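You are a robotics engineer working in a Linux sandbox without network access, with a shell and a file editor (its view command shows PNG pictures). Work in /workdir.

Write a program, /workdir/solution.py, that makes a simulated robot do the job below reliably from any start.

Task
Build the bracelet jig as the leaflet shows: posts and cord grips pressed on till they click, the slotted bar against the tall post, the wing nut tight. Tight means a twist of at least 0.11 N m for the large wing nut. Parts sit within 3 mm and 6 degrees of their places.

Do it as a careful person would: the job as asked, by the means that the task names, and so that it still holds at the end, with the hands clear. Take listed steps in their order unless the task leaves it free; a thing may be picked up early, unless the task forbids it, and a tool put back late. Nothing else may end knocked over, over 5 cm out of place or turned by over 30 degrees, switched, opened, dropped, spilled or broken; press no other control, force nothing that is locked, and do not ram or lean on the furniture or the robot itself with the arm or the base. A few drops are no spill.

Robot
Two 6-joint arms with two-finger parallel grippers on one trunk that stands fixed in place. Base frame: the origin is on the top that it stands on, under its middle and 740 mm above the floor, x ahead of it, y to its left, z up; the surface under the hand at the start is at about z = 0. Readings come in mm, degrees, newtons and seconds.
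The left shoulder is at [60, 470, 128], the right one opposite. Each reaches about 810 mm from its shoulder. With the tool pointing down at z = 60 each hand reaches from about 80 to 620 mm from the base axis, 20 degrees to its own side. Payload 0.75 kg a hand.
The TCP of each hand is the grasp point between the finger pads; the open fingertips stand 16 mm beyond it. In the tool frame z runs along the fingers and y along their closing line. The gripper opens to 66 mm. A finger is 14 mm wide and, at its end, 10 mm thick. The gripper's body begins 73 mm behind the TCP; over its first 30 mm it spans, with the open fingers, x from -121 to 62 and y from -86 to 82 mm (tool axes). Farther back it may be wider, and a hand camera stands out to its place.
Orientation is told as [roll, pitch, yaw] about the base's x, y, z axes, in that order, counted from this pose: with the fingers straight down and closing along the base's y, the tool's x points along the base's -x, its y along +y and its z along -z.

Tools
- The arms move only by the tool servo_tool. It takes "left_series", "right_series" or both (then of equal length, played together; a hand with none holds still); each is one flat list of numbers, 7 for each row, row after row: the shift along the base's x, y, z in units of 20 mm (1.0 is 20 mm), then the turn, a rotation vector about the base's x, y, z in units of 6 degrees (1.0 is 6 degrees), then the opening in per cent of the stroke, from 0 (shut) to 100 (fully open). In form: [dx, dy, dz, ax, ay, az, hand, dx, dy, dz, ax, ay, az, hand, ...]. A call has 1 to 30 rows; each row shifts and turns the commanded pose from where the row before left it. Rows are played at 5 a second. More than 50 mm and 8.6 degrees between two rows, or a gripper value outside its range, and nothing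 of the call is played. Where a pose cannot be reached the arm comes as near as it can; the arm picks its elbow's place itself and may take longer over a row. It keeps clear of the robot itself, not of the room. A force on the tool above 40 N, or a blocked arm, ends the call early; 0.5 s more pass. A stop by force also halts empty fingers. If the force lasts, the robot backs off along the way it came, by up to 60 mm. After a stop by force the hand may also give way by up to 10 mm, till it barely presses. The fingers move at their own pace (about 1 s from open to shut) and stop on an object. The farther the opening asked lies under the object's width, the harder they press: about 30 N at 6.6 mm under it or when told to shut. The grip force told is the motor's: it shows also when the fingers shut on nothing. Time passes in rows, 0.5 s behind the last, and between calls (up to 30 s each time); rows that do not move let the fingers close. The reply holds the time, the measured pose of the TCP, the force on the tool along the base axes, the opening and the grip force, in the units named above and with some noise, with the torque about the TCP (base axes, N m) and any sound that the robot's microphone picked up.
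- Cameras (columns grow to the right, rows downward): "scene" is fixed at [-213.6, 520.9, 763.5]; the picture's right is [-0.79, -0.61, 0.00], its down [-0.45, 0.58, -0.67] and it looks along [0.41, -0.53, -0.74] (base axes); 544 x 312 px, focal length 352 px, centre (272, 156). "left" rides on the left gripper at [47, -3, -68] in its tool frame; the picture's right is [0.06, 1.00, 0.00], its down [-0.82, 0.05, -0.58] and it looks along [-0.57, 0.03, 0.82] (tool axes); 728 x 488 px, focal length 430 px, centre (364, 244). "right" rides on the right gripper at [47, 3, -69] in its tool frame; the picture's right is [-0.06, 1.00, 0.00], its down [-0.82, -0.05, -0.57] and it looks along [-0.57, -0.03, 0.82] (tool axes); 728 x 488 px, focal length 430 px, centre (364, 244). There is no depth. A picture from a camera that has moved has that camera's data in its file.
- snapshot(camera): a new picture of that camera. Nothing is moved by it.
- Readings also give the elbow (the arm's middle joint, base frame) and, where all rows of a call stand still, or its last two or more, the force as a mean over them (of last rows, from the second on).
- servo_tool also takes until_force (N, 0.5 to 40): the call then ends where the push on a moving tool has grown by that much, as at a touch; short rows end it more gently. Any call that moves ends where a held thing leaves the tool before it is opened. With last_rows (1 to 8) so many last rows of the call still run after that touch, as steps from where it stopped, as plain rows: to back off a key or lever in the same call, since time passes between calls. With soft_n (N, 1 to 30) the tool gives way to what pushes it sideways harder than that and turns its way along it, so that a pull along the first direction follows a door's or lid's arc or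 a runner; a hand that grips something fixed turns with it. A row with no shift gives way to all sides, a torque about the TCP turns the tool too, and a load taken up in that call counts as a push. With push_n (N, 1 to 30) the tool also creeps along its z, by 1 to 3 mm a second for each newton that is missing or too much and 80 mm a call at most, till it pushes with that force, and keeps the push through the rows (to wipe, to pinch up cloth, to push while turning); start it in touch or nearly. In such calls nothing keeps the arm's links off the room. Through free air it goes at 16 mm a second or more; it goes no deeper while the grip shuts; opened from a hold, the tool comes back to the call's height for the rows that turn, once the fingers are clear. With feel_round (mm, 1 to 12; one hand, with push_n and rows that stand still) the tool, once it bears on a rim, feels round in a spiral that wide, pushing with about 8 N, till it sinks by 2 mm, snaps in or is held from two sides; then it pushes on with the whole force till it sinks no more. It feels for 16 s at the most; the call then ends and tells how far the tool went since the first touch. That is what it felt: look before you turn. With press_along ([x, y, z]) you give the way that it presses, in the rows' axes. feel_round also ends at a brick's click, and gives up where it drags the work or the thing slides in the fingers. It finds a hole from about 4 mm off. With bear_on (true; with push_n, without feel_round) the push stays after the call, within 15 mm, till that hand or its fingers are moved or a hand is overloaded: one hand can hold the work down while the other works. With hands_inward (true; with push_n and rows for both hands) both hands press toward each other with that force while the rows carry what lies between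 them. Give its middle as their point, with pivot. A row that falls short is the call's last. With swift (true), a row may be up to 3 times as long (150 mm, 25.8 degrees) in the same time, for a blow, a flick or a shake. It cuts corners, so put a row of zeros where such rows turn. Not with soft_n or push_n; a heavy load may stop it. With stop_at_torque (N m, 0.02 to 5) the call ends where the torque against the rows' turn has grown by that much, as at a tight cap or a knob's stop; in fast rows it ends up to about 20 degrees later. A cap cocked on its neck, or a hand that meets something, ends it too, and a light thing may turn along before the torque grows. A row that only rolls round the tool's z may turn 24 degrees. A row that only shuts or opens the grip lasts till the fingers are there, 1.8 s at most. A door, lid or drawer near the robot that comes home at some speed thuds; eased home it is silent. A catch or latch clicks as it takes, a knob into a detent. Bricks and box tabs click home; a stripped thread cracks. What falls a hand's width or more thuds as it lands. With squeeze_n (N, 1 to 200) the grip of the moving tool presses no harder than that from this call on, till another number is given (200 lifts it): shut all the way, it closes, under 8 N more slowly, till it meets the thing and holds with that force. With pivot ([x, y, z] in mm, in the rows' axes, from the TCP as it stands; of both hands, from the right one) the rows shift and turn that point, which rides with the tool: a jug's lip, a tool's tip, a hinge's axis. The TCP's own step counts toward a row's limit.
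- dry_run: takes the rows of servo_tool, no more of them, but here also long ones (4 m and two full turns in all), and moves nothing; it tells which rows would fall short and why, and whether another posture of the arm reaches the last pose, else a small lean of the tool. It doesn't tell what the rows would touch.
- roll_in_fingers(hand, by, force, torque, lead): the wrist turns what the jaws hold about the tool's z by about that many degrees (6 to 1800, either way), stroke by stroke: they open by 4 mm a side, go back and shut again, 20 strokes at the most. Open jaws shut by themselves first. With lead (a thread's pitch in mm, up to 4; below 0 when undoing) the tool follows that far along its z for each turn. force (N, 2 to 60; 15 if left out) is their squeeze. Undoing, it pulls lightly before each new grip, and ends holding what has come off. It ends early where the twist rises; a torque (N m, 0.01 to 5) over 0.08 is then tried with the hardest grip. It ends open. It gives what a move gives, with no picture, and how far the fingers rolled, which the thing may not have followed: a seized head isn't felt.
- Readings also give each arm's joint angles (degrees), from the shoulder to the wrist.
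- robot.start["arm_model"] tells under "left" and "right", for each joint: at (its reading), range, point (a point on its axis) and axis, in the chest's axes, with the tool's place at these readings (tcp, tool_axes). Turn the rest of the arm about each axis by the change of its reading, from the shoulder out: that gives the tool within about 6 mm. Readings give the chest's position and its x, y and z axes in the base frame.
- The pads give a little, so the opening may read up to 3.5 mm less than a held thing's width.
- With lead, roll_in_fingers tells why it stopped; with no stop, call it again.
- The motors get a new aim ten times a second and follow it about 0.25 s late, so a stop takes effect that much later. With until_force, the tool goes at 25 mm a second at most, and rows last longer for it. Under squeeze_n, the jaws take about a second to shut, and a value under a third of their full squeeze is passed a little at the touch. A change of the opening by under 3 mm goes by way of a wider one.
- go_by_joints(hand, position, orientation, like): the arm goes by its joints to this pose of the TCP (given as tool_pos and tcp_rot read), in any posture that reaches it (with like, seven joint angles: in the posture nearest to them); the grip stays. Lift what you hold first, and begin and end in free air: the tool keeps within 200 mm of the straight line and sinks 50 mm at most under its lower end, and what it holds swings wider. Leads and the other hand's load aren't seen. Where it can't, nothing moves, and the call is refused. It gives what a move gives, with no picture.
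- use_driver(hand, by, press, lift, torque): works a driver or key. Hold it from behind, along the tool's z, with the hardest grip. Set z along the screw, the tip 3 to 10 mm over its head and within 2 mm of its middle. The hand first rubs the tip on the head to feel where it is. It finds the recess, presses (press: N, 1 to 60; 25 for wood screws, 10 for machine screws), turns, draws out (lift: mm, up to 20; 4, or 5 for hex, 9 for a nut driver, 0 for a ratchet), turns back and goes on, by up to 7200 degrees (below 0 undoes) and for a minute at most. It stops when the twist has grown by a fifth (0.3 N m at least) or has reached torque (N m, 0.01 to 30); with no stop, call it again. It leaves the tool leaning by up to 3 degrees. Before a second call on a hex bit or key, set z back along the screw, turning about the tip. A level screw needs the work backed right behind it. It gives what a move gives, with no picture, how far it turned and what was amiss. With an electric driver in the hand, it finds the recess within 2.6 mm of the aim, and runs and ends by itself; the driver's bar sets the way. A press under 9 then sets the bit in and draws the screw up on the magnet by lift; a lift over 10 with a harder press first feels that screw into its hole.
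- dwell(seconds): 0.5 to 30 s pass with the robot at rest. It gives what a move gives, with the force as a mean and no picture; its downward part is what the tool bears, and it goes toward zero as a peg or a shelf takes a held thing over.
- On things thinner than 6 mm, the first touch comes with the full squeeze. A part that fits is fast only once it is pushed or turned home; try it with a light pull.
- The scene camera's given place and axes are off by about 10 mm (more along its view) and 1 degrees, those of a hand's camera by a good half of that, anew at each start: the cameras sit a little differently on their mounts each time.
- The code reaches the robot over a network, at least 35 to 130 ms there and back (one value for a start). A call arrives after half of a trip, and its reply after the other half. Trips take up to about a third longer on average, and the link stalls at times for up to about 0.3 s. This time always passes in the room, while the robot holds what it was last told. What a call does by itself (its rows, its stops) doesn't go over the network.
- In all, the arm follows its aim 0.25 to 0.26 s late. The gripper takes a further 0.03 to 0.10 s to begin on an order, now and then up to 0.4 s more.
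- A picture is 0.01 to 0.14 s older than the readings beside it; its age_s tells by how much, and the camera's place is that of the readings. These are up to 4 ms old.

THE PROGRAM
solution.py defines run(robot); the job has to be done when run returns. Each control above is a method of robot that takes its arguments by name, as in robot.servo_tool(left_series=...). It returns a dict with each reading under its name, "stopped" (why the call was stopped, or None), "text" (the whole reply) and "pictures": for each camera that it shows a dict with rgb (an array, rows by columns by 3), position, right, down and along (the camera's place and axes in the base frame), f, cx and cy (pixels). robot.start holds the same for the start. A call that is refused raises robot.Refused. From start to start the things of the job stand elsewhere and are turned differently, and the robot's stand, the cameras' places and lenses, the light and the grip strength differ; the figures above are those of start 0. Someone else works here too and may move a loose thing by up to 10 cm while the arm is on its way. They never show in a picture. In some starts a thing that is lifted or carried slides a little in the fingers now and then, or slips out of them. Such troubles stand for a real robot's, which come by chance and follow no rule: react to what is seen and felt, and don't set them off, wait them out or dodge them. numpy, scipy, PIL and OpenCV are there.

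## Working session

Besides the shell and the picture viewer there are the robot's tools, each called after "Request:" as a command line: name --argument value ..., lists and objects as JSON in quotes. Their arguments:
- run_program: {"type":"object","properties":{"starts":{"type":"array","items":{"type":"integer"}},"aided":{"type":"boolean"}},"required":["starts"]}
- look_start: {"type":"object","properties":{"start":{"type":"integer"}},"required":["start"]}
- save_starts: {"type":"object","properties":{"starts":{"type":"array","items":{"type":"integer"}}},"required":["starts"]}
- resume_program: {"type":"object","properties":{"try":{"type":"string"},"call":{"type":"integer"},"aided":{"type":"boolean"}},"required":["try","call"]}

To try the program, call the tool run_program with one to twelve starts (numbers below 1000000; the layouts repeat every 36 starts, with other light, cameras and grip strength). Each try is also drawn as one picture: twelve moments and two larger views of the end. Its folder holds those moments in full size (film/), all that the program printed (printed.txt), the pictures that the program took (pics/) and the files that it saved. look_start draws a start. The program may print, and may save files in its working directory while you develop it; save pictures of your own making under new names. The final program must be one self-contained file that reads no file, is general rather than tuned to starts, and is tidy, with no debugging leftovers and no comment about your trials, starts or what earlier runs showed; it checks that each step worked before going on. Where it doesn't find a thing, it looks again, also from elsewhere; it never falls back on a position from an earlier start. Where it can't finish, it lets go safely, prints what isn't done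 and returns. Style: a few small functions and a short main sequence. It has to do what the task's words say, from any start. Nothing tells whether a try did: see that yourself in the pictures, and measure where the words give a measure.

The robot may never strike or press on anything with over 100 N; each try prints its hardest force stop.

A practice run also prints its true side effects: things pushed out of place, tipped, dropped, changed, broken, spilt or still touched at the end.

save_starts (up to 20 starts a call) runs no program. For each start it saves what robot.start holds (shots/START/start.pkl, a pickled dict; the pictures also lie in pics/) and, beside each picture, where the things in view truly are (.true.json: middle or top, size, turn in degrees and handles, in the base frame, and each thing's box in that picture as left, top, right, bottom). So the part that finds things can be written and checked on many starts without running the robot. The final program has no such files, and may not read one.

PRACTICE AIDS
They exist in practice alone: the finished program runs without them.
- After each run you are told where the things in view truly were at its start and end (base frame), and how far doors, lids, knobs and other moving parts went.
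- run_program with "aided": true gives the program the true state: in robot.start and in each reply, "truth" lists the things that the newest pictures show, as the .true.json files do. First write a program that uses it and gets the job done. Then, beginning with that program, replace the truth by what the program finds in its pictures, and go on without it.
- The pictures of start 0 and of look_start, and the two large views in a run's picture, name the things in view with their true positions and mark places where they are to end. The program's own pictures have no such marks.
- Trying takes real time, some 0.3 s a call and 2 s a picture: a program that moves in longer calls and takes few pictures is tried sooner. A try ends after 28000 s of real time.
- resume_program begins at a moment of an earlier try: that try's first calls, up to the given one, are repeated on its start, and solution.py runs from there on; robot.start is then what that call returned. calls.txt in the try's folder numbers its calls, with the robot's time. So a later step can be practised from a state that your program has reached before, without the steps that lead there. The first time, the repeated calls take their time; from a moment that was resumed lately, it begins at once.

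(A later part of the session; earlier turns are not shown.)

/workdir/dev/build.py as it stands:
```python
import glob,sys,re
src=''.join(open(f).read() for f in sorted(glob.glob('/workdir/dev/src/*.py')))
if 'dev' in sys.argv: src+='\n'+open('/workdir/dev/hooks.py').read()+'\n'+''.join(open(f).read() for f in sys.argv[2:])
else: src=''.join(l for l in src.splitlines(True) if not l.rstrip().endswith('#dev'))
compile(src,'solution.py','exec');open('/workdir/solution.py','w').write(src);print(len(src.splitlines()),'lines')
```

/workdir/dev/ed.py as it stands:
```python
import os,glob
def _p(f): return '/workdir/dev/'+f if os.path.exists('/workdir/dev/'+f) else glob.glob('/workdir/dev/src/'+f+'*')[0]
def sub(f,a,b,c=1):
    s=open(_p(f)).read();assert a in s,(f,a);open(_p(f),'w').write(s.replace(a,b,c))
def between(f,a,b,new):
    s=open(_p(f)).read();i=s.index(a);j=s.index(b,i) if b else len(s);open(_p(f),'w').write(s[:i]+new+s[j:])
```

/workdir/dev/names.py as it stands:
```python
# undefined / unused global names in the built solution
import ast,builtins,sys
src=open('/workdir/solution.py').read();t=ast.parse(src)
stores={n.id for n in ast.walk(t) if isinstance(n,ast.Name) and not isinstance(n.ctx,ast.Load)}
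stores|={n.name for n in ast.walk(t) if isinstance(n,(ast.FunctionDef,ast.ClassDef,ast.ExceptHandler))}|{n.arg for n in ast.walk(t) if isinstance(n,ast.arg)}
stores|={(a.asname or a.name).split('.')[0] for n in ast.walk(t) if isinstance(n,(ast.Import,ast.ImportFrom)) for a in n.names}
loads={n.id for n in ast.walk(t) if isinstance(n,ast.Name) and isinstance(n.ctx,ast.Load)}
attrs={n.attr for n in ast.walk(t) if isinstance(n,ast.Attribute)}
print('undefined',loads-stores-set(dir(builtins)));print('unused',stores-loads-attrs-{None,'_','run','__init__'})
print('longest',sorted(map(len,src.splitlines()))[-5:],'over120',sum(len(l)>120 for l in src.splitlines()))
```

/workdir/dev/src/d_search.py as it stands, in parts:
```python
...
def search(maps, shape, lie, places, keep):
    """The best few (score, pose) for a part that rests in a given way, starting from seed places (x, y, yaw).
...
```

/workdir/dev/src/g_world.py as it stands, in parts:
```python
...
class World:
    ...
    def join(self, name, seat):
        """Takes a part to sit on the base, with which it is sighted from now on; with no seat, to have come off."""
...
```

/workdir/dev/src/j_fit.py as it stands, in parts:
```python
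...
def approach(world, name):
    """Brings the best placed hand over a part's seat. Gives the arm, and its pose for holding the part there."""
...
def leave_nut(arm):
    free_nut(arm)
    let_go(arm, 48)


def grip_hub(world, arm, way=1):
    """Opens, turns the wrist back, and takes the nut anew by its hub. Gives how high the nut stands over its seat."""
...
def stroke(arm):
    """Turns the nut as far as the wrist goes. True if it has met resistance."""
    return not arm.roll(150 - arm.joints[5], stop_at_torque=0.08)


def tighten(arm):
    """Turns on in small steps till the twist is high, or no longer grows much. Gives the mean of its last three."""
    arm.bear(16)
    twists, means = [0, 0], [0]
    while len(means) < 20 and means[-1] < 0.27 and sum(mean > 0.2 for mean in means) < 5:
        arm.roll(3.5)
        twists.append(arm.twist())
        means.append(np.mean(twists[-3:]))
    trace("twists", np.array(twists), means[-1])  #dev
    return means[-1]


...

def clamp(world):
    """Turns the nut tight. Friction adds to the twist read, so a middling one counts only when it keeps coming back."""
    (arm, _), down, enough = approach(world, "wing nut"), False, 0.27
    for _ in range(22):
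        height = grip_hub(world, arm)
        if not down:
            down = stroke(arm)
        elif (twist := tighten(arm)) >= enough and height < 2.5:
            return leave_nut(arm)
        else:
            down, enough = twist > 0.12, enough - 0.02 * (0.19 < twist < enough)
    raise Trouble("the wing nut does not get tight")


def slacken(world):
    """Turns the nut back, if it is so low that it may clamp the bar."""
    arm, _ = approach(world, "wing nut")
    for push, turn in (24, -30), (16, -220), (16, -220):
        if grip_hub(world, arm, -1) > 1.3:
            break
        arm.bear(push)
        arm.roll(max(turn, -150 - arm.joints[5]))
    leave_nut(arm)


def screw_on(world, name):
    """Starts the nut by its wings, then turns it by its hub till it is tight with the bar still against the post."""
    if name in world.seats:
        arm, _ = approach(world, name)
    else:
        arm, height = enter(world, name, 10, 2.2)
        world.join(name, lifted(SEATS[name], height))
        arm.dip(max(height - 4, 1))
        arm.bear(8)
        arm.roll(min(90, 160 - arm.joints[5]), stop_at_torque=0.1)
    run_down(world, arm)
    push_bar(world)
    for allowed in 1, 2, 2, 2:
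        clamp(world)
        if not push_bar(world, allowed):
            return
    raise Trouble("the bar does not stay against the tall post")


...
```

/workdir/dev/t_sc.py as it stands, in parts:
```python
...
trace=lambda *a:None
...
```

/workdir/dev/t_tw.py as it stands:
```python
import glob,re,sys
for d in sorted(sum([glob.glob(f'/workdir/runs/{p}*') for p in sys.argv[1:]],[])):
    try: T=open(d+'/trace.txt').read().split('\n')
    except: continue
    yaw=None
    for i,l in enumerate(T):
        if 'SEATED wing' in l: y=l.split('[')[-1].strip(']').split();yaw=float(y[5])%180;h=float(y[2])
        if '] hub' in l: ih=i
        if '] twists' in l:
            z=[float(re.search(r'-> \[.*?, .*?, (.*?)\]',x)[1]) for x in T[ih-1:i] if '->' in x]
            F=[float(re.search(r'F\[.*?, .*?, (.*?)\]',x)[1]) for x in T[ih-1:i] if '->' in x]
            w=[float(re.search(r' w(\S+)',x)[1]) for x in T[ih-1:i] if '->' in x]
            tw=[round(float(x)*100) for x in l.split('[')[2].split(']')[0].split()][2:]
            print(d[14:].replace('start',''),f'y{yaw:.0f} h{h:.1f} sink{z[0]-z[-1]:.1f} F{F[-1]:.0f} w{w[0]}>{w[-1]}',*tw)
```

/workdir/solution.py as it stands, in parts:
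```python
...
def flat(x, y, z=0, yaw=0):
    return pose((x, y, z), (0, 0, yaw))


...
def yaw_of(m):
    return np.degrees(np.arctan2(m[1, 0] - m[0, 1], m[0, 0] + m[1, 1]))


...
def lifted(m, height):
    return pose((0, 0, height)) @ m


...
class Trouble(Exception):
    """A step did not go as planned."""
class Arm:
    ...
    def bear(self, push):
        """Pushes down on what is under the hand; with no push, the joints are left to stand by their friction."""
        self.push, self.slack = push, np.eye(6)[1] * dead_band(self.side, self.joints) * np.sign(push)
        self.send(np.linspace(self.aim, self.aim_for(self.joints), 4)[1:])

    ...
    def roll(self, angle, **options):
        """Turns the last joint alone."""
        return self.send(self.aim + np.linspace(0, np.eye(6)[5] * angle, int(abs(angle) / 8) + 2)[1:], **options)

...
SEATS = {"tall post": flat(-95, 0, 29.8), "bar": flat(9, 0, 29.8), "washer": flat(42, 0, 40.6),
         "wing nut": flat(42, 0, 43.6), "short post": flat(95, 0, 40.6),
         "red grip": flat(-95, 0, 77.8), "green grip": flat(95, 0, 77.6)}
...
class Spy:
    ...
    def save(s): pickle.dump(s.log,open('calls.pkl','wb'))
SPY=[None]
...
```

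Request:
run_program --starts '[385,382,1011,388]'

```text
start 385: the program ran to its end; ended at 1917 s after 827 calls; force stops 0; side effects: none; picture: runs/087_start385/film.png
truly, at the start (base frame, mm): ruled jig base middle [90.0, -50.0, 27.0], turned -90.0 degrees; slotted jig bar middle [272.0, 12.0, 12.0], turned 25.0 degrees; nylon washer middle [263.0, -97.0, 18.0], turned -125.0 degrees; tall jig post middle [14.0, -115.0, 29.0], turned -49.0 degrees; large wing nut middle [231.0, -210.0, 8.0], turned -77.0 degrees; short jig post middle [37.0, 114.0, 23.0], turned -150.0 degrees; cord grip middle [208.0, 269.0, 12.0], turned 140.0 degrees; cord grip middle [56.0, -240.0, 12.0], turned -54.0 degrees; jig leaflet middle [506.0, -61.0, 133.0], turned -90.0 degrees; hardware rest middle [248.0, -119.0, 8.0], turned -125.0 degrees; masking tape roll middle [570.0, 350.0, 12.0], turned -90.0 degrees
truly, at the end (base frame, mm): ruled jig base middle [145.0, -111.0, 27.0], turned -86.0 degrees; slotted jig bar middle [146.0, -120.0, 41.0], turned -86.0 degrees; nylon washer middle [148.0, -152.0, 42.0], turned 7.0 degrees; tall jig post middle [138.0, -16.0, 59.0], turned 94.0 degrees; large wing nut middle [148.0, -153.0, 52.0], turned -75.0 degrees; short jig post middle [152.0, -205.0, 65.0], turned 95.0 degrees; cord grip middle [208.0, 269.0, 12.0], turned 140.0 degrees; cord grip middle [56.0, -240.0, 12.0], turned -54.0 degrees; sealed paste pot middle [550.0, 450.0, 42.0], turned -90.0 degrees; masking tape roll middle [570.0, 350.0, 12.0], turned -90.0 degrees; hardware rest middle [248.0, -119.0, 8.0], turned -125.0 degrees
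enough
Not done: red grip, green grip

start 382: the program ran to its end; ended at 1265 s after 542 calls; force stops 0; side effects: none; picture: runs/087_start382/film.png
truly, at the start (base frame, mm): ruled jig base middle [125.0, -99.0, 27.0], turned -79.0 degrees; slotted jig bar middle [261.0, 30.0, 12.0], turned -55.0 degrees; nylon washer middle [250.0, -197.0, 18.0], turned -83.0 degrees; tall jig post middle [113.0, -280.0, 29.0], turned -81.0 degrees; short jig post middle [172.0, 168.0, 23.0], turned 38.0 degrees; cord grip middle [62.0, 190.0, 12.0], turned 155.0 degrees; cord grip middle [200.0, -389.0, 12.0], turned 71.0 degrees; sealed paste pot middle [550.0, 450.0, 42.0], turned -90.0 degrees; masking tape roll middle [570.0, 350.0, 12.0], turned -90.0 degrees; hardware rest middle [253.0, -223.0, 8.0], turned -83.0 degrees
truly, at the end (base frame, mm): ruled jig base middle [127.0, -111.0, 27.0], turned -83.0 degrees; slotted jig bar middle [127.0, -120.0, 41.0], turned -83.0 degrees; tall jig post middle [114.0, -17.0, 59.0], turned -83.0 degrees; short jig post middle [139.0, -205.0, 65.0], turned -83.0 degrees; cord grip middle [62.0, 190.0, 12.0], turned 155.0 degrees; cord grip middle [200.0, -389.0, 12.0], turned 71.0 degrees; hardware rest middle [253.0, -223.0, 8.0], turned -83.0 degrees; sealed paste pot middle [550.0, 450.0, 42.0], turned -90.0 degrees; masking tape roll middle [570.0, 350.0, 12.0], turned -90.0 degrees
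enough
Not done: red grip, green grip

start 1011: the program ran to its end; ended at 1546 s after 666 calls; force stops 0; side effects: none; picture: runs/087_start1011/film.png
truly, at the start (base frame, mm): ruled jig base middle [90.0, -50.0, 27.0], turned -90.0 degrees; slotted jig bar middle [155.0, 41.0, 12.0], turned 86.0 degrees; nylon washer middle [229.0, -113.0, 18.0], turned -95.0 degrees; tall jig post middle [130.0, -306.0, 29.0], turned -72.0 degrees; large wing nut middle [270.0, -249.0, 8.0], turned 118.0 degrees; short jig post middle [24.0, 185.0, 23.0], turned 24.0 degrees; cord grip middle [122.0, 225.0, 12.0], turned 108.0 degrees; cord grip middle [33.0, -275.0, 12.0], turned -165.0 degrees; jig leaflet middle [436.0, -173.0, 133.0], turned -95.0 degrees; hardware rest middle [226.0, -140.0, 8.0], turned -95.0 degrees; masking tape roll middle [570.0, 350.0, 12.0], turned -90.0 degrees
truly, at the end (base frame, mm): ruled jig base middle [271.0, 65.0, 27.0], turned -116.0 degrees; slotted jig bar middle [267.0, 58.0, 41.0], turned -116.0 degrees; nylon washer middle [252.0, 28.0, 42.0], turned 8.0 degrees; tall jig post middle [313.0, 151.0, 59.0], turned -116.0 degrees; large wing nut middle [252.0, 28.0, 52.0], turned 37.0 degrees; short jig post middle [229.0, -19.0, 65.0], turned -116.0 degrees; cord grip middle [122.0, 225.0, 12.0], turned 108.0 degrees; cord grip middle [33.0, -275.0, 12.0], turned -165.0 degrees; sealed paste pot middle [550.0, 450.0, 42.0], turned -90.0 degrees; jig leaflet middle [436.0, -173.0, 133.0], turned -95.0 degrees; masking tape roll middle [570.0, 350.0, 12.0], turned -90.0 degrees; hardware rest middle [226.0, -140.0, 8.0], turned -95.0 degrees
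enough
Not done: red grip, green grip

start 388: the program ran to its end; ended at 2835 s after 1207 calls; force stops 0; side effects: none; picture: runs/087_start388/film.png
truly, at the start (base frame, mm): ruled jig base middle [90.0, 0.0, 27.0], turned -90.0 degrees; slotted jig bar middle [245.0, 44.0, 12.0], turned -152.0 degrees; nylon washer middle [223.0, -115.0, 18.0], turned -94.0 degrees; tall jig post middle [-1.0, -142.0, 29.0], turned -90.0 degrees; large wing nut middle [290.0, -222.0, 8.0], turned 162.0 degrees; short jig post middle [48.0, 147.0, 23.0], turned -10.0 degrees; cord grip middle [119.0, 275.0, 12.0], turned -150.0 degrees; cord grip middle [25.0, -226.0, 12.0], turned 30.0 degrees; hardware rest middle [221.0, -142.0, 8.0], turned -94.0 degrees; jig leaflet middle [498.0, 73.0, 133.0], turned -83.0 degrees
truly, at the end (base frame, mm): ruled jig base middle [234.0, 27.0, 27.0], turned -169.0 degrees; slotted jig bar middle [225.0, 25.0, 41.0], turned -169.0 degrees; nylon washer middle [193.0, 19.0, 42.0], turned 116.0 degrees; tall jig post middle [327.0, 45.0, 59.0], turned 11.0 degrees; large wing nut middle [193.0, 19.0, 52.0], turned 158.0 degrees; short jig post middle [141.0, 10.0, 65.0], turned -169.0 degrees; cord grip middle [119.0, 275.0, 12.0], turned -150.0 degrees; cord grip middle [25.0, -226.0, 12.0], turned 30.0 degrees; sealed paste pot middle [550.0, 500.0, 42.0], turned -90.0 degrees; hardware rest middle [221.0, -142.0, 8.0], turned -94.0 degrees
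the bar does not go against the tall post
the bar does not go against the tall post
the bar does not go against the tall post
enough
Not done: red grip, green grip
```

```bash
cd /workdir/dev; python3 t_tw.py 087 | cut -c1-160; grep -n "GAP\|TROUBLE\|TEST SHIFT\|twists\|SEATED wing\|SEATED bar" ../runs/087_start388/trace.txt | cut -c1-130 | awk 'NR>8' | head -120
```

```text
087_1011 y14 h-0.1 sink3.7 F21 w10.8>11.5 1 -1 -2 -5 -8 0 1 12 13 11 22 23 22 29 25 33
087_1011 y15 h0.2 sink4.7 F19 w11.2>11.6 0 0 -5 -5 -8 10 -3 8 8 5 11 13 8 11 10 3 12 15 14
087_1011 y154 h0.7 sink3.6 F22 w10.4>11.7 -3 -1 2 -6 -11 -3 3 14 14 21 38 28
087_382 y165 h0.4 sink4.8 F17 w11.3>12.1 16 14 8 12 8 20 16 13 17 20 28 31 32
087_382 y164 h-0.5 sink3.3 F18 w10.6>11.8 18 10 13 13 8 14 15 23 23 25 24 30 34
087_385 y22 h-0.3 sink4.5 F17 w11.6>11.7 0 4 5 7 4 6 9 11 7 13 14 12 12 17 15 6 16 11 3
087_385 y161 h-0.2 sink6.2 F12 w10.8>12.4 3 3 1 -4 -1 0 8 15 12 12 26 34 32
087_385 y22 h-0.5 sink5.2 F16 w11.3>11.7 -3 -8 10 5 6 2 3 6 4 7 6 9 6 17 8 8 10 7 13
087_385 y162 h0.4 sink6.0 F16 w10.8>11.8 -7 4 -1 -3 -7 3 8 6 1 6 14 8 17 8 16 9 20 10 15
087_385 y124 h-0.4 sink4.3 F17 w11.4>11.7 13 9 13 10 1 8 12 14 16 17 20 20 17 21 16 21 18 24 20
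087_385 y86 h-0.2 sink5.1 F18 w11.6>11.7 11 9 7 5 3 8 15 10 20 22 19 21 21 19 17 19 19 21 14
087_385 y48 h0.1 sink4.6 F16 w11.6>12.0 -3 9 7 4 0 1 15 21 21 22 24 20 24 20
087_385 y34 h-0.5 sink4.6 F13 w11.4>12.3 2 7 3 8 7 9 5 16 15 15 21 24 19 22 19 23 29
087_388 y173 h-0.1 sink1.8 F22 w10.9>11.8 7 9 6 2 3 4 7 11 15 13 15 23 24 22 27 27 32
087_388 y170 h0.2 sink3.5 F19 w10.9>11.9 -4 -5 -9 -3 -9 -7 7 5 14 11 14 9 19 20 25 29 35
392:[216] SEATED wing nut 0.89 [  -0.12   -0.23    1.86   -0.02   -0.16 -175.07]
407:[229] GAP 0 [0.94 0.91 0.86 0.84 0.83 0.82 0.8  0.78 0.76]
409:[230] SEATED bar 0.95 [-0.01  0.36 -0.54  0.71 -0.28 -0.05]
421:[240] TEST SHIFT
427:[244] SEATED wing nut 0.91 [  -0.19    0.18    1.99   -0.15    0.41 -174.2 ]
434:[250] SEATED wing nut 0.92 [  -0.24    0.1     1.89   -0.54    0.62 -174.45]
448:[262] SEATED wing nut 0.9 [  -0.38    0.12    1.32   -0.1     0.45 -175.64]
461:[273] SEATED wing nut 0.9 [  -0.31    0.09    0.86   -0.29    0.67 -174.67]
475:[285] SEATED wing nut 0.89 [  -0.17    0.08    0.51   -0.38    0.76 -173.94]
488:[296] SEATED wing nut 0.9 [  -0.16    0.08   -0.1     0.05    0.82 -173.82]
501:[307] SEATED wing nut 0.89 [ -0.3    0.14  -0.05   0.02  -0.5  173.28]
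524:[328] twists [0.   0.   0.07 0.09 0.06 0.02 0.03 0.04 0.07 0.11 0.15 0.13 0.15 0.23 0.24 0.22 0.27 0.27 0.32] 0.29
533:[336] GAP 5 [0.78 0.78 0.8  0.84 0.86 0.8  0.78 0.76 0.73]
535:[337] SEATED bar 0.96 [ 4.89 -0.2   0.44  0.04 -0.16 -0.08]
541:[341] SEATED wing nut 0.89 [ -0.08   0.03   1.49   0.03   0.1  -29.55]
549:[348] SEATED wing nut 0.89 [  0.02  -0.03   1.37   0.02  -0.03 -29.75]
575:[371] GAP 5 [0.76 0.79 0.83 0.89 0.91 0.83 0.83 0.8  0.77]
577:[372] SEATED bar 0.95 [ 4.83 -0.27  0.62  0.09 -0.39 -0.15]
583:[376] SEATED wing nut 0.89 [ -0.09  -0.03   1.64   0.    -0.03 -29.51]
590:[382] SEATED wing nut 0.88 [  0.06  -0.06   1.57  -0.06  -0.   -29.79]
601:[391] SEATED wing nut 0.88 [  0.06   0.     1.31  -0.08   0.03 -29.74]
624:[411] GAP 5 [0.75 0.78 0.84 0.9  0.91 0.84 0.83 0.8  0.77]
626:[412] SEATED bar 0.95 [ 4.85 -0.22  0.5   0.18 -0.46 -0.18]
632:[416] SEATED wing nut 0.91 [ -0.04  -0.06   1.89   0.07   0.14 -29.5 ]
638:[421] SEATED wing nut 0.89 [  0.06   0.     1.44  -0.1    0.22 150.24]
662:[442] GAP 5 [0.77 0.79 0.83 0.89 0.91 0.83 0.82 0.8  0.77]
664:[443] SEATED bar 0.95 [ 4.84 -0.3   0.68 -0.06 -0.51 -0.18]
670:[447] SEATED wing nut 0.91 [ -0.01  -0.01   1.73   0.08  -0.1  150.4 ]
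677:[453] SEATED wing nut 0.9 [  0.07  -0.06   1.54  -0.06   0.01 -29.78]
699:[472] TROUBLE the bar does not go against the tall post
738:[506] SEATED wing nut 0.88 [  0.06  -0.09   2.3    0.01  -0.05 150.58]
745:[510] SEATED wing nut 0.89 [ -0.19  -0.     0.78   0.22  -0.13 -29.48]
753:[517] SEATED wing nut 0.86 [ -0.15   0.12   0.43   0.29  -0.27 150.57]
769:[531] GAP 5 [0.83 0.83 0.84 0.9  0.91 0.83 0.83 0.81 0.77]
771:[532] SEATED bar 0.96 [ 4.83 -0.2   0.45  0.18 -0.58 -0.21]
777:[536] SEATED wing nut 0.87 [ -0.11  -0.     1.47   0.06  -0.03 150.63]
784:[542] SEATED wing nut 0.89 [  0.04   0.03   1.22  -0.15   0.21 150.5 ]
798:[554] SEATED wing nut 0.87 [  0.04  -0.     1.23  -0.25   0.08 151.08]
809:[563] SEATED wing nut 0.88 [  0.01  -0.08   1.59  -0.07  -0.07 -29.15]
836:[587] GAP 3 [0.76 0.79 0.83 0.89 0.68 0.72 0.81 0.79 0.66]
838:[588] SEATED bar 0.95 [ 3.41  0.2  -1.13 -0.37 -0.53 -0.22]
844:[592] SEATED wing nut 0.87 [ -0.4   -0.06   1.84  -0.03   0.12 -28.76]
855:[602] SEATED wing nut 0.87 [ -0.45  -0.1    1.54  -0.18   0.16 -28.6 ]
881:[625] GAP 5 [0.75 0.78 0.85 0.9  0.91 0.83 0.83 0.81 0.77]
883:[626] SEATED bar 0.96 [ 4.85 -0.3   0.74  0.01 -0.35 -0.14]
889:[630] SEATED wing nut 0.88 [ -0.02   0.     1.7    0.1   -0.06 151.25]
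899:[639] SEATED wing nut 0.89 [  0.05  -0.02   1.49  -0.18  -0.   -28.93]
913:[651] SEATED wing nut 0.88 [  0.01  -0.02   1.43  -0.15  -0.16 -28.82]
949:[684] GAP 5 [0.66 0.79 0.83 0.89 0.91 0.83 0.82 0.79 0.77]
951:[685] SEATED bar 0.95 [ 4.82 -0.24  0.5   0.12 -0.49 -0.19]
957:[689] SEATED wing nut 0.91 [ -0.01  -0.05   1.89   0.17  -0.09 151.43]
964:[695] SEATED wing nut 0.86 [  0.03  -0.04   1.55  -0.16   0.15 151.12]
989:[717] TROUBLE the bar does not go against the tall post
1028:[751] SEATED wing nut 0.85 [  0.08  -0.12   2.23   0.06  -0.07 151.54]
1035:[755] SEATED wing nut 0.88 [ -0.24   0.08   0.53   0.28  -0.05 -28.64]
1045:[764] SEATED wing nut 0.89 [ -0.23   0.17   0.2    0.24  -0.09 151.05]
1060:[777] GAP 5 [0.84 0.84 0.85 0.89 0.91 0.84 0.82 0.81 0.78]
1062:[778] SEATED bar 0.96 [ 4.82 -0.24  0.51  0.14 -0.49 -0.18]
1068:[782] SEATED wing nut 0.91 [ -0.06  -0.01   1.33   0.02   0.09 -28.93]
1074:[787] SEATED wing nut 0.9 [  0.05   0.03   1.16  -0.11  -0.06 -28.96]
1089:[800] SEATED wing nut 0.88 [  0.04   0.     1.07  -0.08   0.14 -21.03]
1101:[810] SEATED wing nut 0.86 [  0.02  -0.02   1.3   -0.11  -0.05 -21.43]
1126:[832] GAP 5 [0.74 0.76 0.83 0.9  0.91 0.83 0.82 0.8  0.77]
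1128:[833] SEATED bar 0.95 [ 4.84 -0.17  0.37  0.23 -0.54 -0.2 ]
1134:[837] SEATED wing nut 0.9 [ -0.01   0.01   1.67   0.01  -0.05 158.71]
1141:[843] SEATED wing nut 0.9 [  0.06  -0.03   1.43  -0.09  -0.03 -21.2 ]
1167:[866] GAP 5 [0.76 0.78 0.84 0.9  0.92 0.84 0.83 0.81 0.78]
1169:[867] SEATED bar 0.96 [ 4.87 -0.22  0.44  0.09 -0.64 -0.22]
1175:[871] SEATED wing nut 0.9 [  0.03  -0.02   1.7    0.24  -0.06 158.87]
1183:[878] SEATED wing nut 0.88 [  0.1   -0.     1.31   0.05   0.11 158.92]
1206:[898] GAP 5 [0.74 0.77 0.84 0.89 0.91 0.84 0.82 0.8  0.78]
1208:[899] SEATED bar 0.96 [ 4.85 -0.2   0.41  0.16 -0.61 -0.22]
1214:[903] SEATED wing nut 0.89 [  0.01   0.02   1.55   0.13  -0.07 158.93]
1221:[909] SEATED wing nut 0.9 [  0.08  -0.04   1.39  -0.07   0.13 -21.14]
1248:[933] TROUBLE the bar does not go against the tall post
1288:[968] SEATED wing nut 0.87 [  0.16  -0.02   2.14   0.11  -0.06 158.85]
1326:[993] SEATED wing nut 0.86 [ -0.06  -0.05   2.05  -0.29   0.1  158.54]
1332:[998] SEATED wing nut 0.89 [ -0.1   -0.06   1.66  -0.42   0.12 -21.33]
1344:[1008] SEATED wing nut 0.89 [ -0.05  -0.13   1.52  -0.08   0.32 158.52]
1361:[1023] GAP 5 [0.79 0.79 0.8  0.86 0.86 0.79 0.77 0.75 0.73]
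1363:[1024] SEATED bar 0.92 [ 4.9  -0.07  0.34  0.6  -0.59 -0.16]
1369:[1028] SEATED wing nut 0.9 [ -0.07   0.04   1.05   0.04   0.05 157.91]
1377:[1035] SEATED wing nut 0.84 [ -0.03  -0.     0.83  -0.27  -0.23 -22.27]
1396:[1052] SEATED wing nut 0.83 [ -0.44   0.06  -0.17   0.01  -0.26 -13.65]
1418:[1072] SEATED wing nut 0.85 [-0.29  0.04  0.37  0.12 -0.08  1.98]
1448:[1099] GAP 0 [0.83 0.82 0.8  0.78 0.74 0.73 0.69 0.68 0.63]
1450:[1100] SEATED bar 0.92 [ 0.02  0.07 -0.68  0.34  0.01 -0.05]
1456:[1104] SEATED wing nut 0.88 [ 0.55  0.15  0.96  0.01  0.3  40.73]
1462:[1109] SEATED wing nut 0.85 [ 0.75 -0.05  1.96 -0.12  0.26 40.84]
1477:[1122] SEATED wing nut 0.9 [  0.57   0.13   0.72   0.09  -0.09 121.1 ]
1492:[1135] SEATED wing nut 0.9 [  0.28   0.02   0.22   0.18  -0.45 169.87]
1521:[1162] twists [ 0.    0.   -0.04 -0.05 -0.09 -0.03 -0.09 -0.07  0.07  0.05  0.14  0.11  0.14  0.09  0.19  0.2   0.25  0.29  0
1530:[1170] GAP 0 [0.84 0.83 0.8  0.76 0.75 0.73 0.72 0.71 0.68]
1532:[1171] SEATED bar 0.92 [ 0.17 -0.13 -0.03 -0.33 -0.47 -0.21]
```

View /workdir/runs/087_start388/film.png

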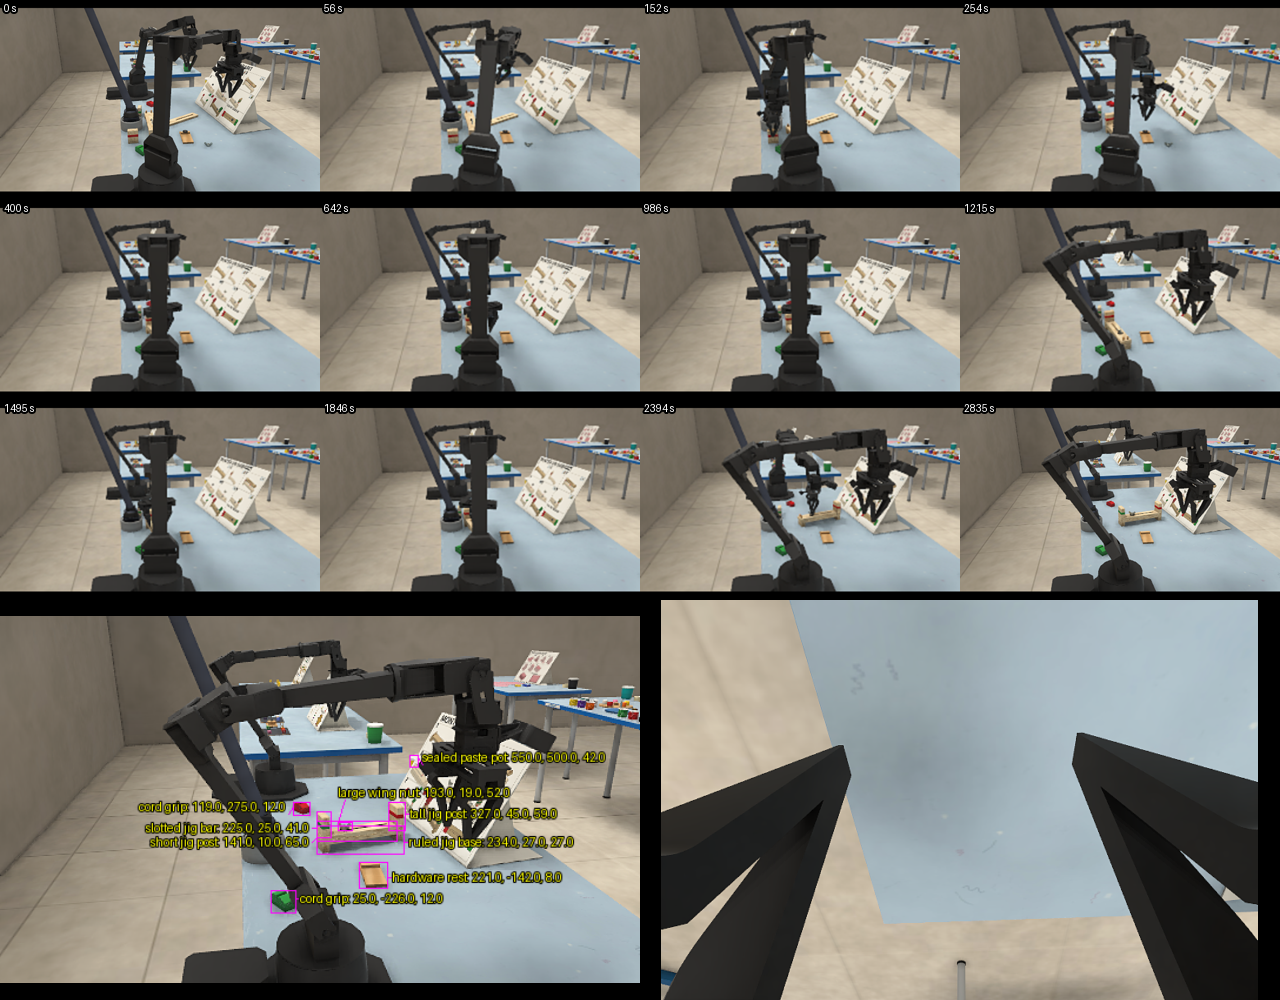

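```bash
cd /workdir/dev; cat > t_un.py <<'EOF'
import re,sys,glob
for d in sys.argv[1:]:
    T=open(glob.glob(f'/workdir/runs/{d}')[0]+'/trace.txt').read().split('\n')
    print(d);held=False;wy=None;turn=0;last=None;cum=0;tw='';out=[]
    for l in T:
        m=re.search(r'-> \[.*?\] \[.*?, .*?, (.*?)\].* w(\S+)',l)
        if m:
            y=float(m[1]);w=float(m[2])
            if wy is not None and 8<w<14 and held: turn+=(y-wy+180)%360-180
            held=8<w<14;wy=y
        if '] twists' in l: tw=' T'+','.join(str(round(float(x)*100)) for x in l.split('[')[2].split(']')[0].split()[-3:])
        if 'GAP' in l and last is not None: out.append('GAP'+l.split()[2])
        if 'SEATED wing' in l:
            y=l.split('[')[-1].strip(']').split();yaw=float(y[5]);h=float(y[2])
            if last is not None and abs(turn)>5:
                exp=turn*0.8
                dd=(yaw-last-exp+90)%180-90+exp;cum+=dd
                out.append(f'(w{turn:.0f} n{dd:.0f}{tw} ={cum:.0f} h{h:.1f})');turn=0;tw=''
            last=yaw
    print(' '.join(out[6:]),tw)
EOF
python3 t_un.py '087*385' '086*385' '087*1011' '087*382' '086*376'
```

```text
087*385
(w179 n180 =967 h2.1) (w179 n180 =1147 h1.5) (w179 n179 =1326 h0.7) (w179 n180 =1506 h0.3) (w-180 n-179 =1327 h-0.1) (w180 n203 =1530 h-0.3) (w-30 n-8 =1522 h-0.3) (w-66 n-41 T16,11,3 =1481 h-0.2) (w-27 n-0 =1480 h-0.2) GAP5 (w-43 n-1 T26,34,32 =1479 h-0.7) (w29 n21 =1500 h-0.8) (w132 n107 =1607 h-0.3) GAP5 (w-157 n-180 =1428 h1.0) (w30 n29 =1457 h0.4) (w173 n149 =1606 h1.1) GAP0 (w-156 n-179 =1427 h1.1) (w85 n85 =1512 h0.5) (w-179 n-158 =1355 h-0.1) (w158 n180 =1534 h-0.3) (w-36 n-12 =1522 h-0.5) (w-66 n-41 T10,7,13 =1481 h-0.4) (w-29 n0 =1481 h0.4) (w-66 n-38 T20,10,15 =1443 h-0.4) (w-65 n-37 T18,24,20 =1406 h-0.2) (w-65 n-39 T19,21,14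 =1367 h0.1) (w-47 n-14 T20,24,20 =1354 h-0.5) GAP1  T19,23,29
086*385
GAP0 (w177 n180 =429 h2.0) (w178 n179 =608 h1.2) (w-180 n-180 =429 h0.8) (w179 n179 =608 h0.2) (w-180 n-157 =451 h0.1) (w-45 n-19 =431 h-0.3) (w-66 n-41 T12,18,20 =391 h0.2) (w-66 n-39 T14,10,9 =352 h-0.5) (w-27 n0 =352 h-0.2) (w-65 n-37 T19,15,19 =315 h0.0) (w-65 n-32 T12,23,12 =284 h-0.2) (w-65 n-31 T23,18,15 =253 h-0.5) GAP7 (w-50 n-11 T26,37,36 =242 h0.7) (w134 n181 =422 h0.9) GAP7 (w-27 n-0 =422 h0.1) (w-145 n-183 =239 h-0.3) GAP1 (w-148 n-173 =66 h0.9) (w170 n194 =260 h0.7) (w-65 n-41 T11,16,13 =219 h0.6) GAP0  T7,13,8
087*1011
(w158 n158 =627 h2.1) (w-139 n-138 =489 h0.6) (w179 n180 =669 h0.3) (w180 n180 =848 h1.3) (w180 n180 =1028 h1.2) (w177 n178 =1206 h0.7) (w-80 n-55 =1151 h-1.3) GAP3 (w-54 n-20 T29,25,33 =1131 h0.1) (w29 n8 =1139 h0.7) (w-170 n-195 =944 h0.8) GAP0 (w-156 n-158 =786 h1.4) (w64 n65 =851 h0.6) (w-81 n-59 =792 h0.2) (w-65 n-41 T12,15,14 =752 h0.7) GAP0  T21,38,28
087*382
GAP0 (w178 n179 =456 h2.3) (w-180 n-179 =278 h1.4) (w179 n180 =457 h0.9) (w-180 n-179 =278 h0.3) (w179 n180 =459 h-0.4) (w-51 n-25 =434 h0.4) GAP3 (w-43 n-10 T28,31,32 =424 h1.0) (w30 n29 =453 h0.1) (w-140 n-163 =290 h0.8) GAP3 (w-140 n-143 =147 h2.1) GAP0 (w129 n130 =277 h-0.3) (w-180 n-178 =99 h-0.5) (w-53 n-25 =73 h-0.5) GAP0  T24,30,34
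086*376
GAP0 (w179 n180 =-138 h1.7) (w-144 n-143 =-280 h0.7) (w180 n180 =-100 h0.3) (w180 n180 =80 h-0.0) (w180 n180 =260 h-0.6) (w179 n185 =445 h-1.0) (w-30 n-11 =433 h-0.8) GAP3 (w-50 n-20 T29,27,33 =413 h-0.5) (w146 n120 =533 h-0.2) GAP0 (w-155 n-156 =378 h0.7) (w62 n64 =441 h0.3) (w-25 n-6 =435 h0.2) GAP0  T28,34,31
```

```bash
cd /workdir/dev; cat > /tmp/e.py <<'EOF'
from ed import *
s=open('src/j_fit.py').read()
a=s.index('def clamp(world):');b=s.index('def screw_on(')
s=s[:a]+'''def clamp(world):
    """Turns the nut tight. Rubbing adds to the twist read, so the nut must also be seen to stand up to a second one."""
    (arm, _), down, twists, stood = approach(world, "wing nut"), False, [0, 0], 0
    for _ in range(26):
        before = yaw_of(world.seats["wing nut"])
        height = grip_hub(world, arm)
        turned = (before - yaw_of(world.seats["wing nut"]) + 90) % 180 - 90
        stood = stood + 1 if twists[-1] > 0.12 and abs(turned) < 12 and height < 2.5 else 0
        if stood >= (1 if twists[-2] > 0.2 else 2):
            print(f"The wing nut gave {turned:.0f} degrees to a twist read as {twists[-1]:.2f} N m.")
            return leave_nut(arm)
        if down:
            twists.append(tighten(arm))
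        down = twists[-1] > 0.12 if down else stroke(arm)
    raise Trouble("the wing nut does not get tight")


def slacken(world):
    """Turns the nut back, if it is so low that it may clamp the bar."""
    arm, _ = approach(world, "wing nut")
    for push, turn in (24, -30), (16, -220), (16, -220):
        if grip_hub(world, arm, -1) > 3:
            break
        arm.bear(push)
        arm.roll(max(turn, -150 - arm.joints[5]))
    leave_nut(arm)


'''+s[b:]
open('src/j_fit.py','w').write(s)
sub('j_','''    while len(means) < 20 and means[-1] < 0.27 and sum(mean > 0.2 for mean in means) < 5:''',
'''    while len(means) < 20 and means[-1] < 0.27 and twists[-1] < 0.36 and sum(mean > 0.2 for mean in means) < 5:''')
EOF
PYTHONPATH=. python3 /tmp/e.py; python3 build.py; python3 names.py; awk 'length>120' ../solution.py | head -3; grep -n "def yaw_of" -A3 ../solution.py; grep -c "trace\|SPY\|#dev" ../solution.py; cp -r src old/src_0612
cat > /tmp/t.py <<'EOF'
import sys;sys.path.insert(0,'/workdir')
import solution as S,numpy as np
class W: seats={"wing nut":S.lifted(S.SEATS["wing nut"],2)}
def sim(seq):
    w=W();it=iter(seq);st={'y':10.}
    S.approach=lambda *a:(None,None);S.leave_nut=lambda a:'left'
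    def gh(w,a,way=1): w.seats["wing nut"]=S.SEATS["wing nut"]@S.flat(0,0,0,st['y']);return 0.3
    def ti(a): k,d,t=next(it);assert k=='t',k;st['y']-=d;return t
    def sk(a): k,d,t=next(it);assert k=='s',k;st['y']-=d;return t
    S.grip_hub,S.tighten,S.stroke=gh,ti,sk
    print(S.clamp(w),list(it))
sim([('s',180,False),('s',10,True),('t',20,.29),('t',4,.3)])
sim([('s',10,True),('t',41,.1),('s',0,True),('t',1,.31),('t',38,.15),('t',14,.21),('t',23,.24),('t',2,.3)])
sim([('s',10,True),('t',30,.17),('t',1,.17),('t',0,.16)])
EOF
python3 /tmp/t.py
```

```text
1750 lines
undefined set()
unused set()
longest [120, 120, 120, 120, 120] over120 0
50:def yaw_of(m):
51-    return np.degrees(np.arctan2(m[1, 0] - m[0, 1], m[0, 0] + m[1, 1]))
52-
53-
1
The wing nut gave 4 degrees to a twist read as 0.30 N m.
left []
The wing nut gave 2 degrees to a twist read as 0.30 N m.
left []
The wing nut gave 0 degrees to a twist read as 0.16 N m.
left []
```

```bash
cd /workdir; grep -n "trace\|SPY\|#dev\|open(" solution.py | cut -c1-150; head -30 solution.py
```

```text
843:            rng, shift = np.random.default_rng(0), min(np.sqrt(np.trace(doubt[:3, :3])), 20)
"""Builds the bracelet jig.

The hand cameras find the parts by fitting models of them to the pictures, which also shows how far the arms' readings
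are off. Each part is then fetched, lined up over its seat, fitted and looked at. After a mishap the hands are freed,
the table is looked over again and the job is taken up where it stands.
"""
import collections
import contextlib
import functools
import itertools
import re

import cv2
import numpy as np
from scipy.linalg import block_diag
from scipy.ndimage import minimum_filter1d
from scipy.optimize import differential_evolution
from scipy.spatial import ConvexHull
from scipy.spatial.transform import Rotation

TABLE, WOOD, BEECH, RED, GREEN, RED_BAND, GREEN_BAND, DARK, STEEL, FINGER, HOLE = range(11)


# Poses

def pose(at=(0, 0, 0), turn=(0, 0, 0)):
    """4x4 pose from a place and a rotation vector in degrees."""
    m = np.eye(4)
    m[:3, :3] = cv2.Rodrigues(np.radians(turn, dtype=float))[0]
    m[:3, 3] = at
```

Request:
run_program --starts '[401,407,412,418,423,429,434]'

```text
start 401: the program ran to its end; ended at 1353 s after 542 calls; force stops 0; side effects: none; picture: runs/088_start401/film.png
truly, at the start (base frame, mm): ruled jig base middle [209.0, 85.0, 27.0], turned -101.0 degrees; slotted jig bar middle [170.0, -104.0, 12.0], turned 170.0 degrees; nylon washer middle [256.0, -235.0, 18.0], turned -74.0 degrees; tall jig post middle [170.0, -200.0, 29.0], turned 4.0 degrees; large wing nut middle [355.0, -234.0, 8.0], turned 92.0 degrees; short jig post middle [80.0, 41.0, 23.0], turned -65.0 degrees; cord grip middle [23.0, 258.0, 12.0], turned 103.0 degrees; cord grip middle [66.0, -279.0, 12.0], turned -44.0 degrees; jig leaflet middle [480.0, -172.0, 133.0], turned -90.0 degrees; hardware rest middle [263.0, -261.0, 8.0], turned -74.0 degrees; masking tape roll middle [570.0, 350.0, 12.0], turned -90.0 degrees
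truly, at the end (base frame, mm): ruled jig base middle [215.0, 98.0, 27.0], turned -105.0 degrees; slotted jig bar middle [213.0, 90.0, 41.0], turned -105.0 degrees; nylon washer middle [204.0, 58.0, 42.0], turned -49.0 degrees; tall jig post middle [240.0, 190.0, 59.0], turned -105.0 degrees; large wing nut middle [204.0, 58.0, 52.0], turned 64.0 degrees; short jig post middle [190.0, 7.0, 65.0], turned 75.0 degrees; cord grip middle [240.0, 190.0, 90.0], turned -105.0 degrees; cord grip middle [190.0, 7.0, 90.0], turned 75.0 degrees; hardware rest middle [263.0, -261.0, 8.0], turned -74.0 degrees; sealed paste pot middle [550.0, 450.0, 42.0], turned -90.0 degrees; jig leaflet middle [480.0, -172.0, 133.0], turned -90.0 degrees; masking tape roll middle [570.0, 350.0, 12.0], turned -90.0 degrees
the bar is not where it was
The wing nut gave 7 degrees to a twist read as 0.33 N m.
The jig is built.

start 407: the program ran to its end; ended at 1063 s after 448 calls; force stops 0; side effects: none; picture: runs/088_start407/film.png
truly, at the start (base frame, mm): ruled jig base middle [125.0, -110.0, 27.0], turned -93.0 degrees; slotted jig bar middle [216.0, -32.0, 12.0], turned 79.0 degrees; nylon washer middle [300.0, -183.0, 18.0], turned -109.0 degrees; tall jig post middle [197.0, -206.0, 29.0], turned -18.0 degrees; short jig post middle [223.0, 139.0, 23.0], turned 142.0 degrees; cord grip middle [225.0, 256.0, 12.0], turned 27.0 degrees; cord grip middle [223.0, -427.0, 12.0], turned -151.0 degrees; jig leaflet middle [497.0, -91.0, 133.0], turned -98.0 degrees; hardware rest middle [291.0, -209.0, 8.0], turned -109.0 degrees
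truly, at the end (base frame, mm): ruled jig base middle [125.0, -117.0, 27.0], turned -95.0 degrees; slotted jig bar middle [124.0, -125.0, 41.0], turned -95.0 degrees; nylon washer middle [121.0, -158.0, 42.0], turned 79.0 degrees; tall jig post middle [133.0, -22.0, 59.0], turned -95.0 degrees; large wing nut middle [122.0, -158.0, 52.0], turned 88.0 degrees; short jig post middle [117.0, -211.0, 65.0], turned 85.0 degrees; cord grip middle [133.0, -22.0, 90.0], turned 85.0 degrees; cord grip middle [117.0, -211.0, 90.0], turned -95.0 degrees; hardware rest middle [291.0, -209.0, 8.0], turned -109.0 degrees; sealed paste pot middle [550.0, 450.0, 42.0], turned -90.0 degrees; masking tape roll middle [570.0, 350.0, 12.0], turned -90.0 degrees
The wing nut gave 3 degrees to a twist read as 0.30 N m.
The jig is built.

start 412: the program ran to its end; ended at 1238 s after 544 calls; force stops 0; side effects: none; picture: runs/088_start412/film.png
truly, at the start (base frame, mm): ruled jig base middle [47.0, -192.0, 27.0], turned 102.0 degrees; slotted jig bar middle [283.0, 153.0, 12.0], turned 68.0 degrees; tall jig post middle [90.0, 1.0, 29.0], turned -117.0 degrees; large wing nut middle [291.0, -161.0, 8.0], turned 89.0 degrees; short jig post middle [128.0, 199.0, 23.0], turned 54.0 degrees; cord grip middle [108.0, 264.0, 12.0], turned -36.0 degrees; cord grip middle [171.0, -302.0, 12.0], turned 80.0 degrees; sealed paste pot middle [550.0, 550.0, 42.0], turned -90.0 degrees; masking tape roll middle [570.0, 450.0, 12.0], turned -90.0 degrees; hardware rest middle [219.0, -195.0, 8.0], turned -62.0 degrees
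truly, at the end (base frame, mm): ruled jig base middle [188.0, 27.0, 27.0], turned -38.0 degrees; slotted jig bar middle [195.0, 21.0, 41.0], turned -38.0 degrees; tall jig post middle [113.0, 85.0, 59.0], turned -38.0 degrees; short jig post middle [262.0, -31.0, 65.0], turned -38.0 degrees; cord grip middle [113.0, 85.0, 90.0], turned 142.0 degrees; cord grip middle [262.0, -31.0, 90.0], turned 142.0 degrees; sealed paste pot middle [550.0, 550.0, 42.0], turned -90.0 degrees; hardware rest middle [219.0, -195.0, 8.0], turned -62.0 degrees; masking tape roll middle [570.0, 450.0, 12.0], turned -90.0 degrees
The wing nut gave 3 degrees to a twist read as 0.28 N m.
The jig is built.

start 418: the program ran to its end; ended at 1369 s after 592 calls; force stops 0; side effects: none; picture: runs/088_start418/film.png
truly, at the start (base frame, mm): ruled jig base middle [125.0, -99.0, 27.0], turned -79.0 degrees; slotted jig bar middle [261.0, 30.0, 12.0], turned -55.0 degrees; nylon washer middle [250.0, -197.0, 18.0], turned -83.0 degrees; tall jig post middle [113.0, -280.0, 29.0], turned -81.0 degrees; short jig post middle [172.0, 168.0, 23.0], turned 38.0 degrees; cord grip middle [62.0, 190.0, 12.0], turned 155.0 degrees; cord grip middle [200.0, -389.0, 12.0], turned 71.0 degrees; sealed paste pot middle [550.0, 450.0, 42.0], turned -90.0 degrees; hardware rest middle [253.0, -223.0, 8.0], turned -83.0 degrees; masking tape roll middle [570.0, 350.0, 12.0], turned -90.0 degrees; jig leaflet middle [482.0, 30.0, 133.0], turned -83.0 degrees
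truly, at the end (base frame, mm): ruled jig base middle [125.0, -99.0, 27.0], turned -80.0 degrees; slotted jig bar middle [127.0, -108.0, 41.0], turned -80.0 degrees; nylon washer middle [133.0, -140.0, 42.0], turned 100.0 degrees; tall jig post middle [108.0, -6.0, 59.0], turned -80.0 degrees; short jig post middle [142.0, -192.0, 65.0], turned -79.0 degrees; cord grip middle [108.0, -6.0, 90.0], turned -80.0 degrees; cord grip middle [142.0, -192.0, 90.0], turned -79.0 degrees; hardware rest middle [253.0, -223.0, 8.0], turned -83.0 degrees; masking tape roll middle [570.0, 350.0, 12.0], turned -90.0 degrees
The wing nut gave -0 degrees to a twist read as 0.27 N m.
The jig is built.

start 423: the program ran to its end; ended at 1475 s after 667 calls; force stops 0; side effects: none; picture: runs/088_start423/film.png
truly, at the start (base frame, mm): ruled jig base middle [135.0, -73.0, 27.0], turned -90.0 degrees; slotted jig bar middle [236.0, 136.0, 12.0], turned 97.0 degrees; nylon washer middle [274.0, -10.0, 18.0], turned -97.0 degrees; tall jig post middle [44.0, -143.0, 29.0], turned 121.0 degrees; large wing nut middle [290.0, -230.0, 8.0], turned 16.0 degrees; short jig post middle [-16.0, 217.0, 23.0], turned -84.0 degrees; cord grip middle [118.0, 210.0, 12.0], turned 170.0 degrees; cord grip middle [213.0, -379.0, 12.0], turned -122.0 degrees; jig leaflet middle [450.0, 100.0, 133.0], turned -87.0 degrees; hardware rest middle [271.0, -37.0, 8.0], turned -97.0 degrees
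truly, at the end (base frame, mm): ruled jig base middle [131.0, 28.0, 27.0], turned -55.0 degrees; slotted jig bar middle [137.0, 21.0, 41.0], turned -55.0 degrees; tall jig post middle [77.0, 106.0, 59.0], turned 125.0 degrees; large wing nut middle [156.0, -6.0, 52.0], turned -163.0 degrees; short jig post middle [186.0, -49.0, 65.0], turned 126.0 degrees; cord grip middle [77.0, 106.0, 90.0], turned 125.0 degrees; cord grip middle [186.0, -49.0, 90.0], turned 125.0 degrees; sealed paste pot middle [550.0, 550.0, 42.0], turned -90.0 degrees
The wing nut gave 0 degrees to a twist read as 0.30 N m.
The jig is built.

start 429: the program ran to its end; ended at 1245 s after 509 calls; force stops 0; side effects: none; picture: runs/088_start429/film.png
truly, at the start (base frame, mm): ruled jig base middle [102.0, -76.0, 27.0], turned 87.0 degrees; slotted jig bar middle [225.0, 99.0, 12.0], turned -84.0 degrees; nylon washer middle [237.0, -119.0, 18.0], turned -93.0 degrees; tall jig post middle [36.0, -181.0, 29.0], turned 178.0 degrees; large wing nut middle [119.0, -223.0, 8.0], turned 170.0 degrees; short jig post middle [-13.0, 186.0, 23.0], turned 143.0 degrees; cord grip middle [63.0, 126.0, 12.0], turned 117.0 degrees; cord grip middle [173.0, -289.0, 12.0], turned -114.0 degrees; sealed paste pot middle [550.0, 450.0, 42.0], turned -90.0 degrees; masking tape roll middle [570.0, 350.0, 12.0], turned -90.0 degrees; jig leaflet middle [415.0, -122.0, 133.0], turned -79.0 degrees; hardware rest middle [235.0, -146.0, 8.0], turned -93.0 degrees
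truly, at the end (base frame, mm): ruled jig base middle [159.0, -72.0, 27.0], turned 17.0 degrees; slotted jig bar middle [168.0, -69.0, 41.0], turned 16.0 degrees; nylon washer middle [198.0, -60.0, 42.0], turned -155.0 degrees; tall jig post middle [68.0, -100.0, 59.0], turned -163.0 degrees; large wing nut middle [199.0, -60.0, 52.0], turned 165.0 degrees; short jig post middle [250.0, -45.0, 65.0], turned -163.0 degrees; cord grip middle [68.0, -100.0, 90.0], turned 17.0 degrees; cord grip middle [250.0, -45.0, 90.0], turned -163.0 degrees; hardware rest middle [235.0, -146.0, 8.0], turned -93.0 degrees; masking tape roll middle [570.0, 350.0, 12.0], turned -90.0 degrees; jig leaflet middle [415.0, -122.0, 133.0], turned -79.0 degrees
the base is not where it was
The wing nut gave 3 degrees to a twist read as 0.26 N m.
The jig is built.

start 434: the program ran to its end; ended at 1706 s after 765 calls; force stops 0; side effects: none; picture: runs/088_start434/film.png
truly, at the start (base frame, mm): ruled jig base middle [90.0, -50.0, 27.0], turned -90.0 degrees; slotted jig bar middle [266.0, 61.0, 12.0], turned 29.0 degrees; nylon washer middle [217.0, -85.0, 18.0], turned -63.0 degrees; tall jig post middle [8.0, -115.0, 29.0], turned -56.0 degrees; large wing nut middle [164.0, -249.0, 8.0], turned 100.0 degrees; short jig post middle [26.0, 179.0, 23.0], turned -161.0 degrees; cord grip middle [180.0, 337.0, 12.0], turned 137.0 degrees; cord grip middle [16.0, -228.0, 12.0], turned 64.0 degrees; jig leaflet middle [498.0, -74.0, 133.0], turned -93.0 degrees; hardware rest middle [229.0, -109.0, 8.0], turned -63.0 degrees; masking tape roll middle [570.0, 350.0, 12.0], turned -90.0 degrees; sealed paste pot middle [550.0, 450.0, 42.0], turned -90.0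 degrees
truly, at the end (base frame, mm): ruled jig base middle [155.0, 91.0, 27.0], turned -105.0 degrees; slotted jig bar middle [153.0, 82.0, 41.0], turned -105.0 degrees; nylon washer middle [145.0, 51.0, 42.0], turned 9.0 degrees; tall jig post middle [181.0, 183.0, 59.0], turned -105.0 degrees; large wing nut middle [144.0, 51.0, 52.0], turned 58.0 degrees; short jig post middle [131.0, -1.0, 65.0], turned -105.0 degrees; cord grip middle [181.0, 183.0, 90.0], turned 75.0 degrees; cord grip middle [131.0, -1.0, 90.0], turned -105.0 degrees; sealed paste pot middle [550.0, 450.0, 42.0], turned -90.0 degrees; masking tape roll middle [570.0, 350.0, 12.0], turned -90.0 degrees; hardware rest middle [229.0, -109.0, 8.0], turned -63.0 degrees
The wing nut gave 7 degrees to a twist read as 0.25 N m.
the short post did not go onto its seat
The jig is built.
```

```bash
cd /workdir/dev; ls ../runs/088_start401 | head -20; ls ../runs/088_start401/film | head -20; cp ../solution.py old/solution_088.py; python3 - <<'EOF'
from PIL import Image
import glob
ds=sorted(glob.glob('/workdir/runs/088_*'))
W=Image.new('RGB',(1920,3*400),'black')
for i,d in enumerate(ds):
    im=Image.open(d+'/film.png');W.paste(im.crop((0,600,640,1000)),((i%3)*640,(i//3)*400))
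W.save('m.png')
EOF
```

```text
calls.txt
film
film.png
pics
printed.txt
solution.py
00_0s.png
01_43s.png
02_117s.png
03_146s.png
04_204s.png
05_294s.png
06_449s.png
07_636s.png
08_873s.png
09_1022s.png
10_1194s.png
11_1353s.png
```

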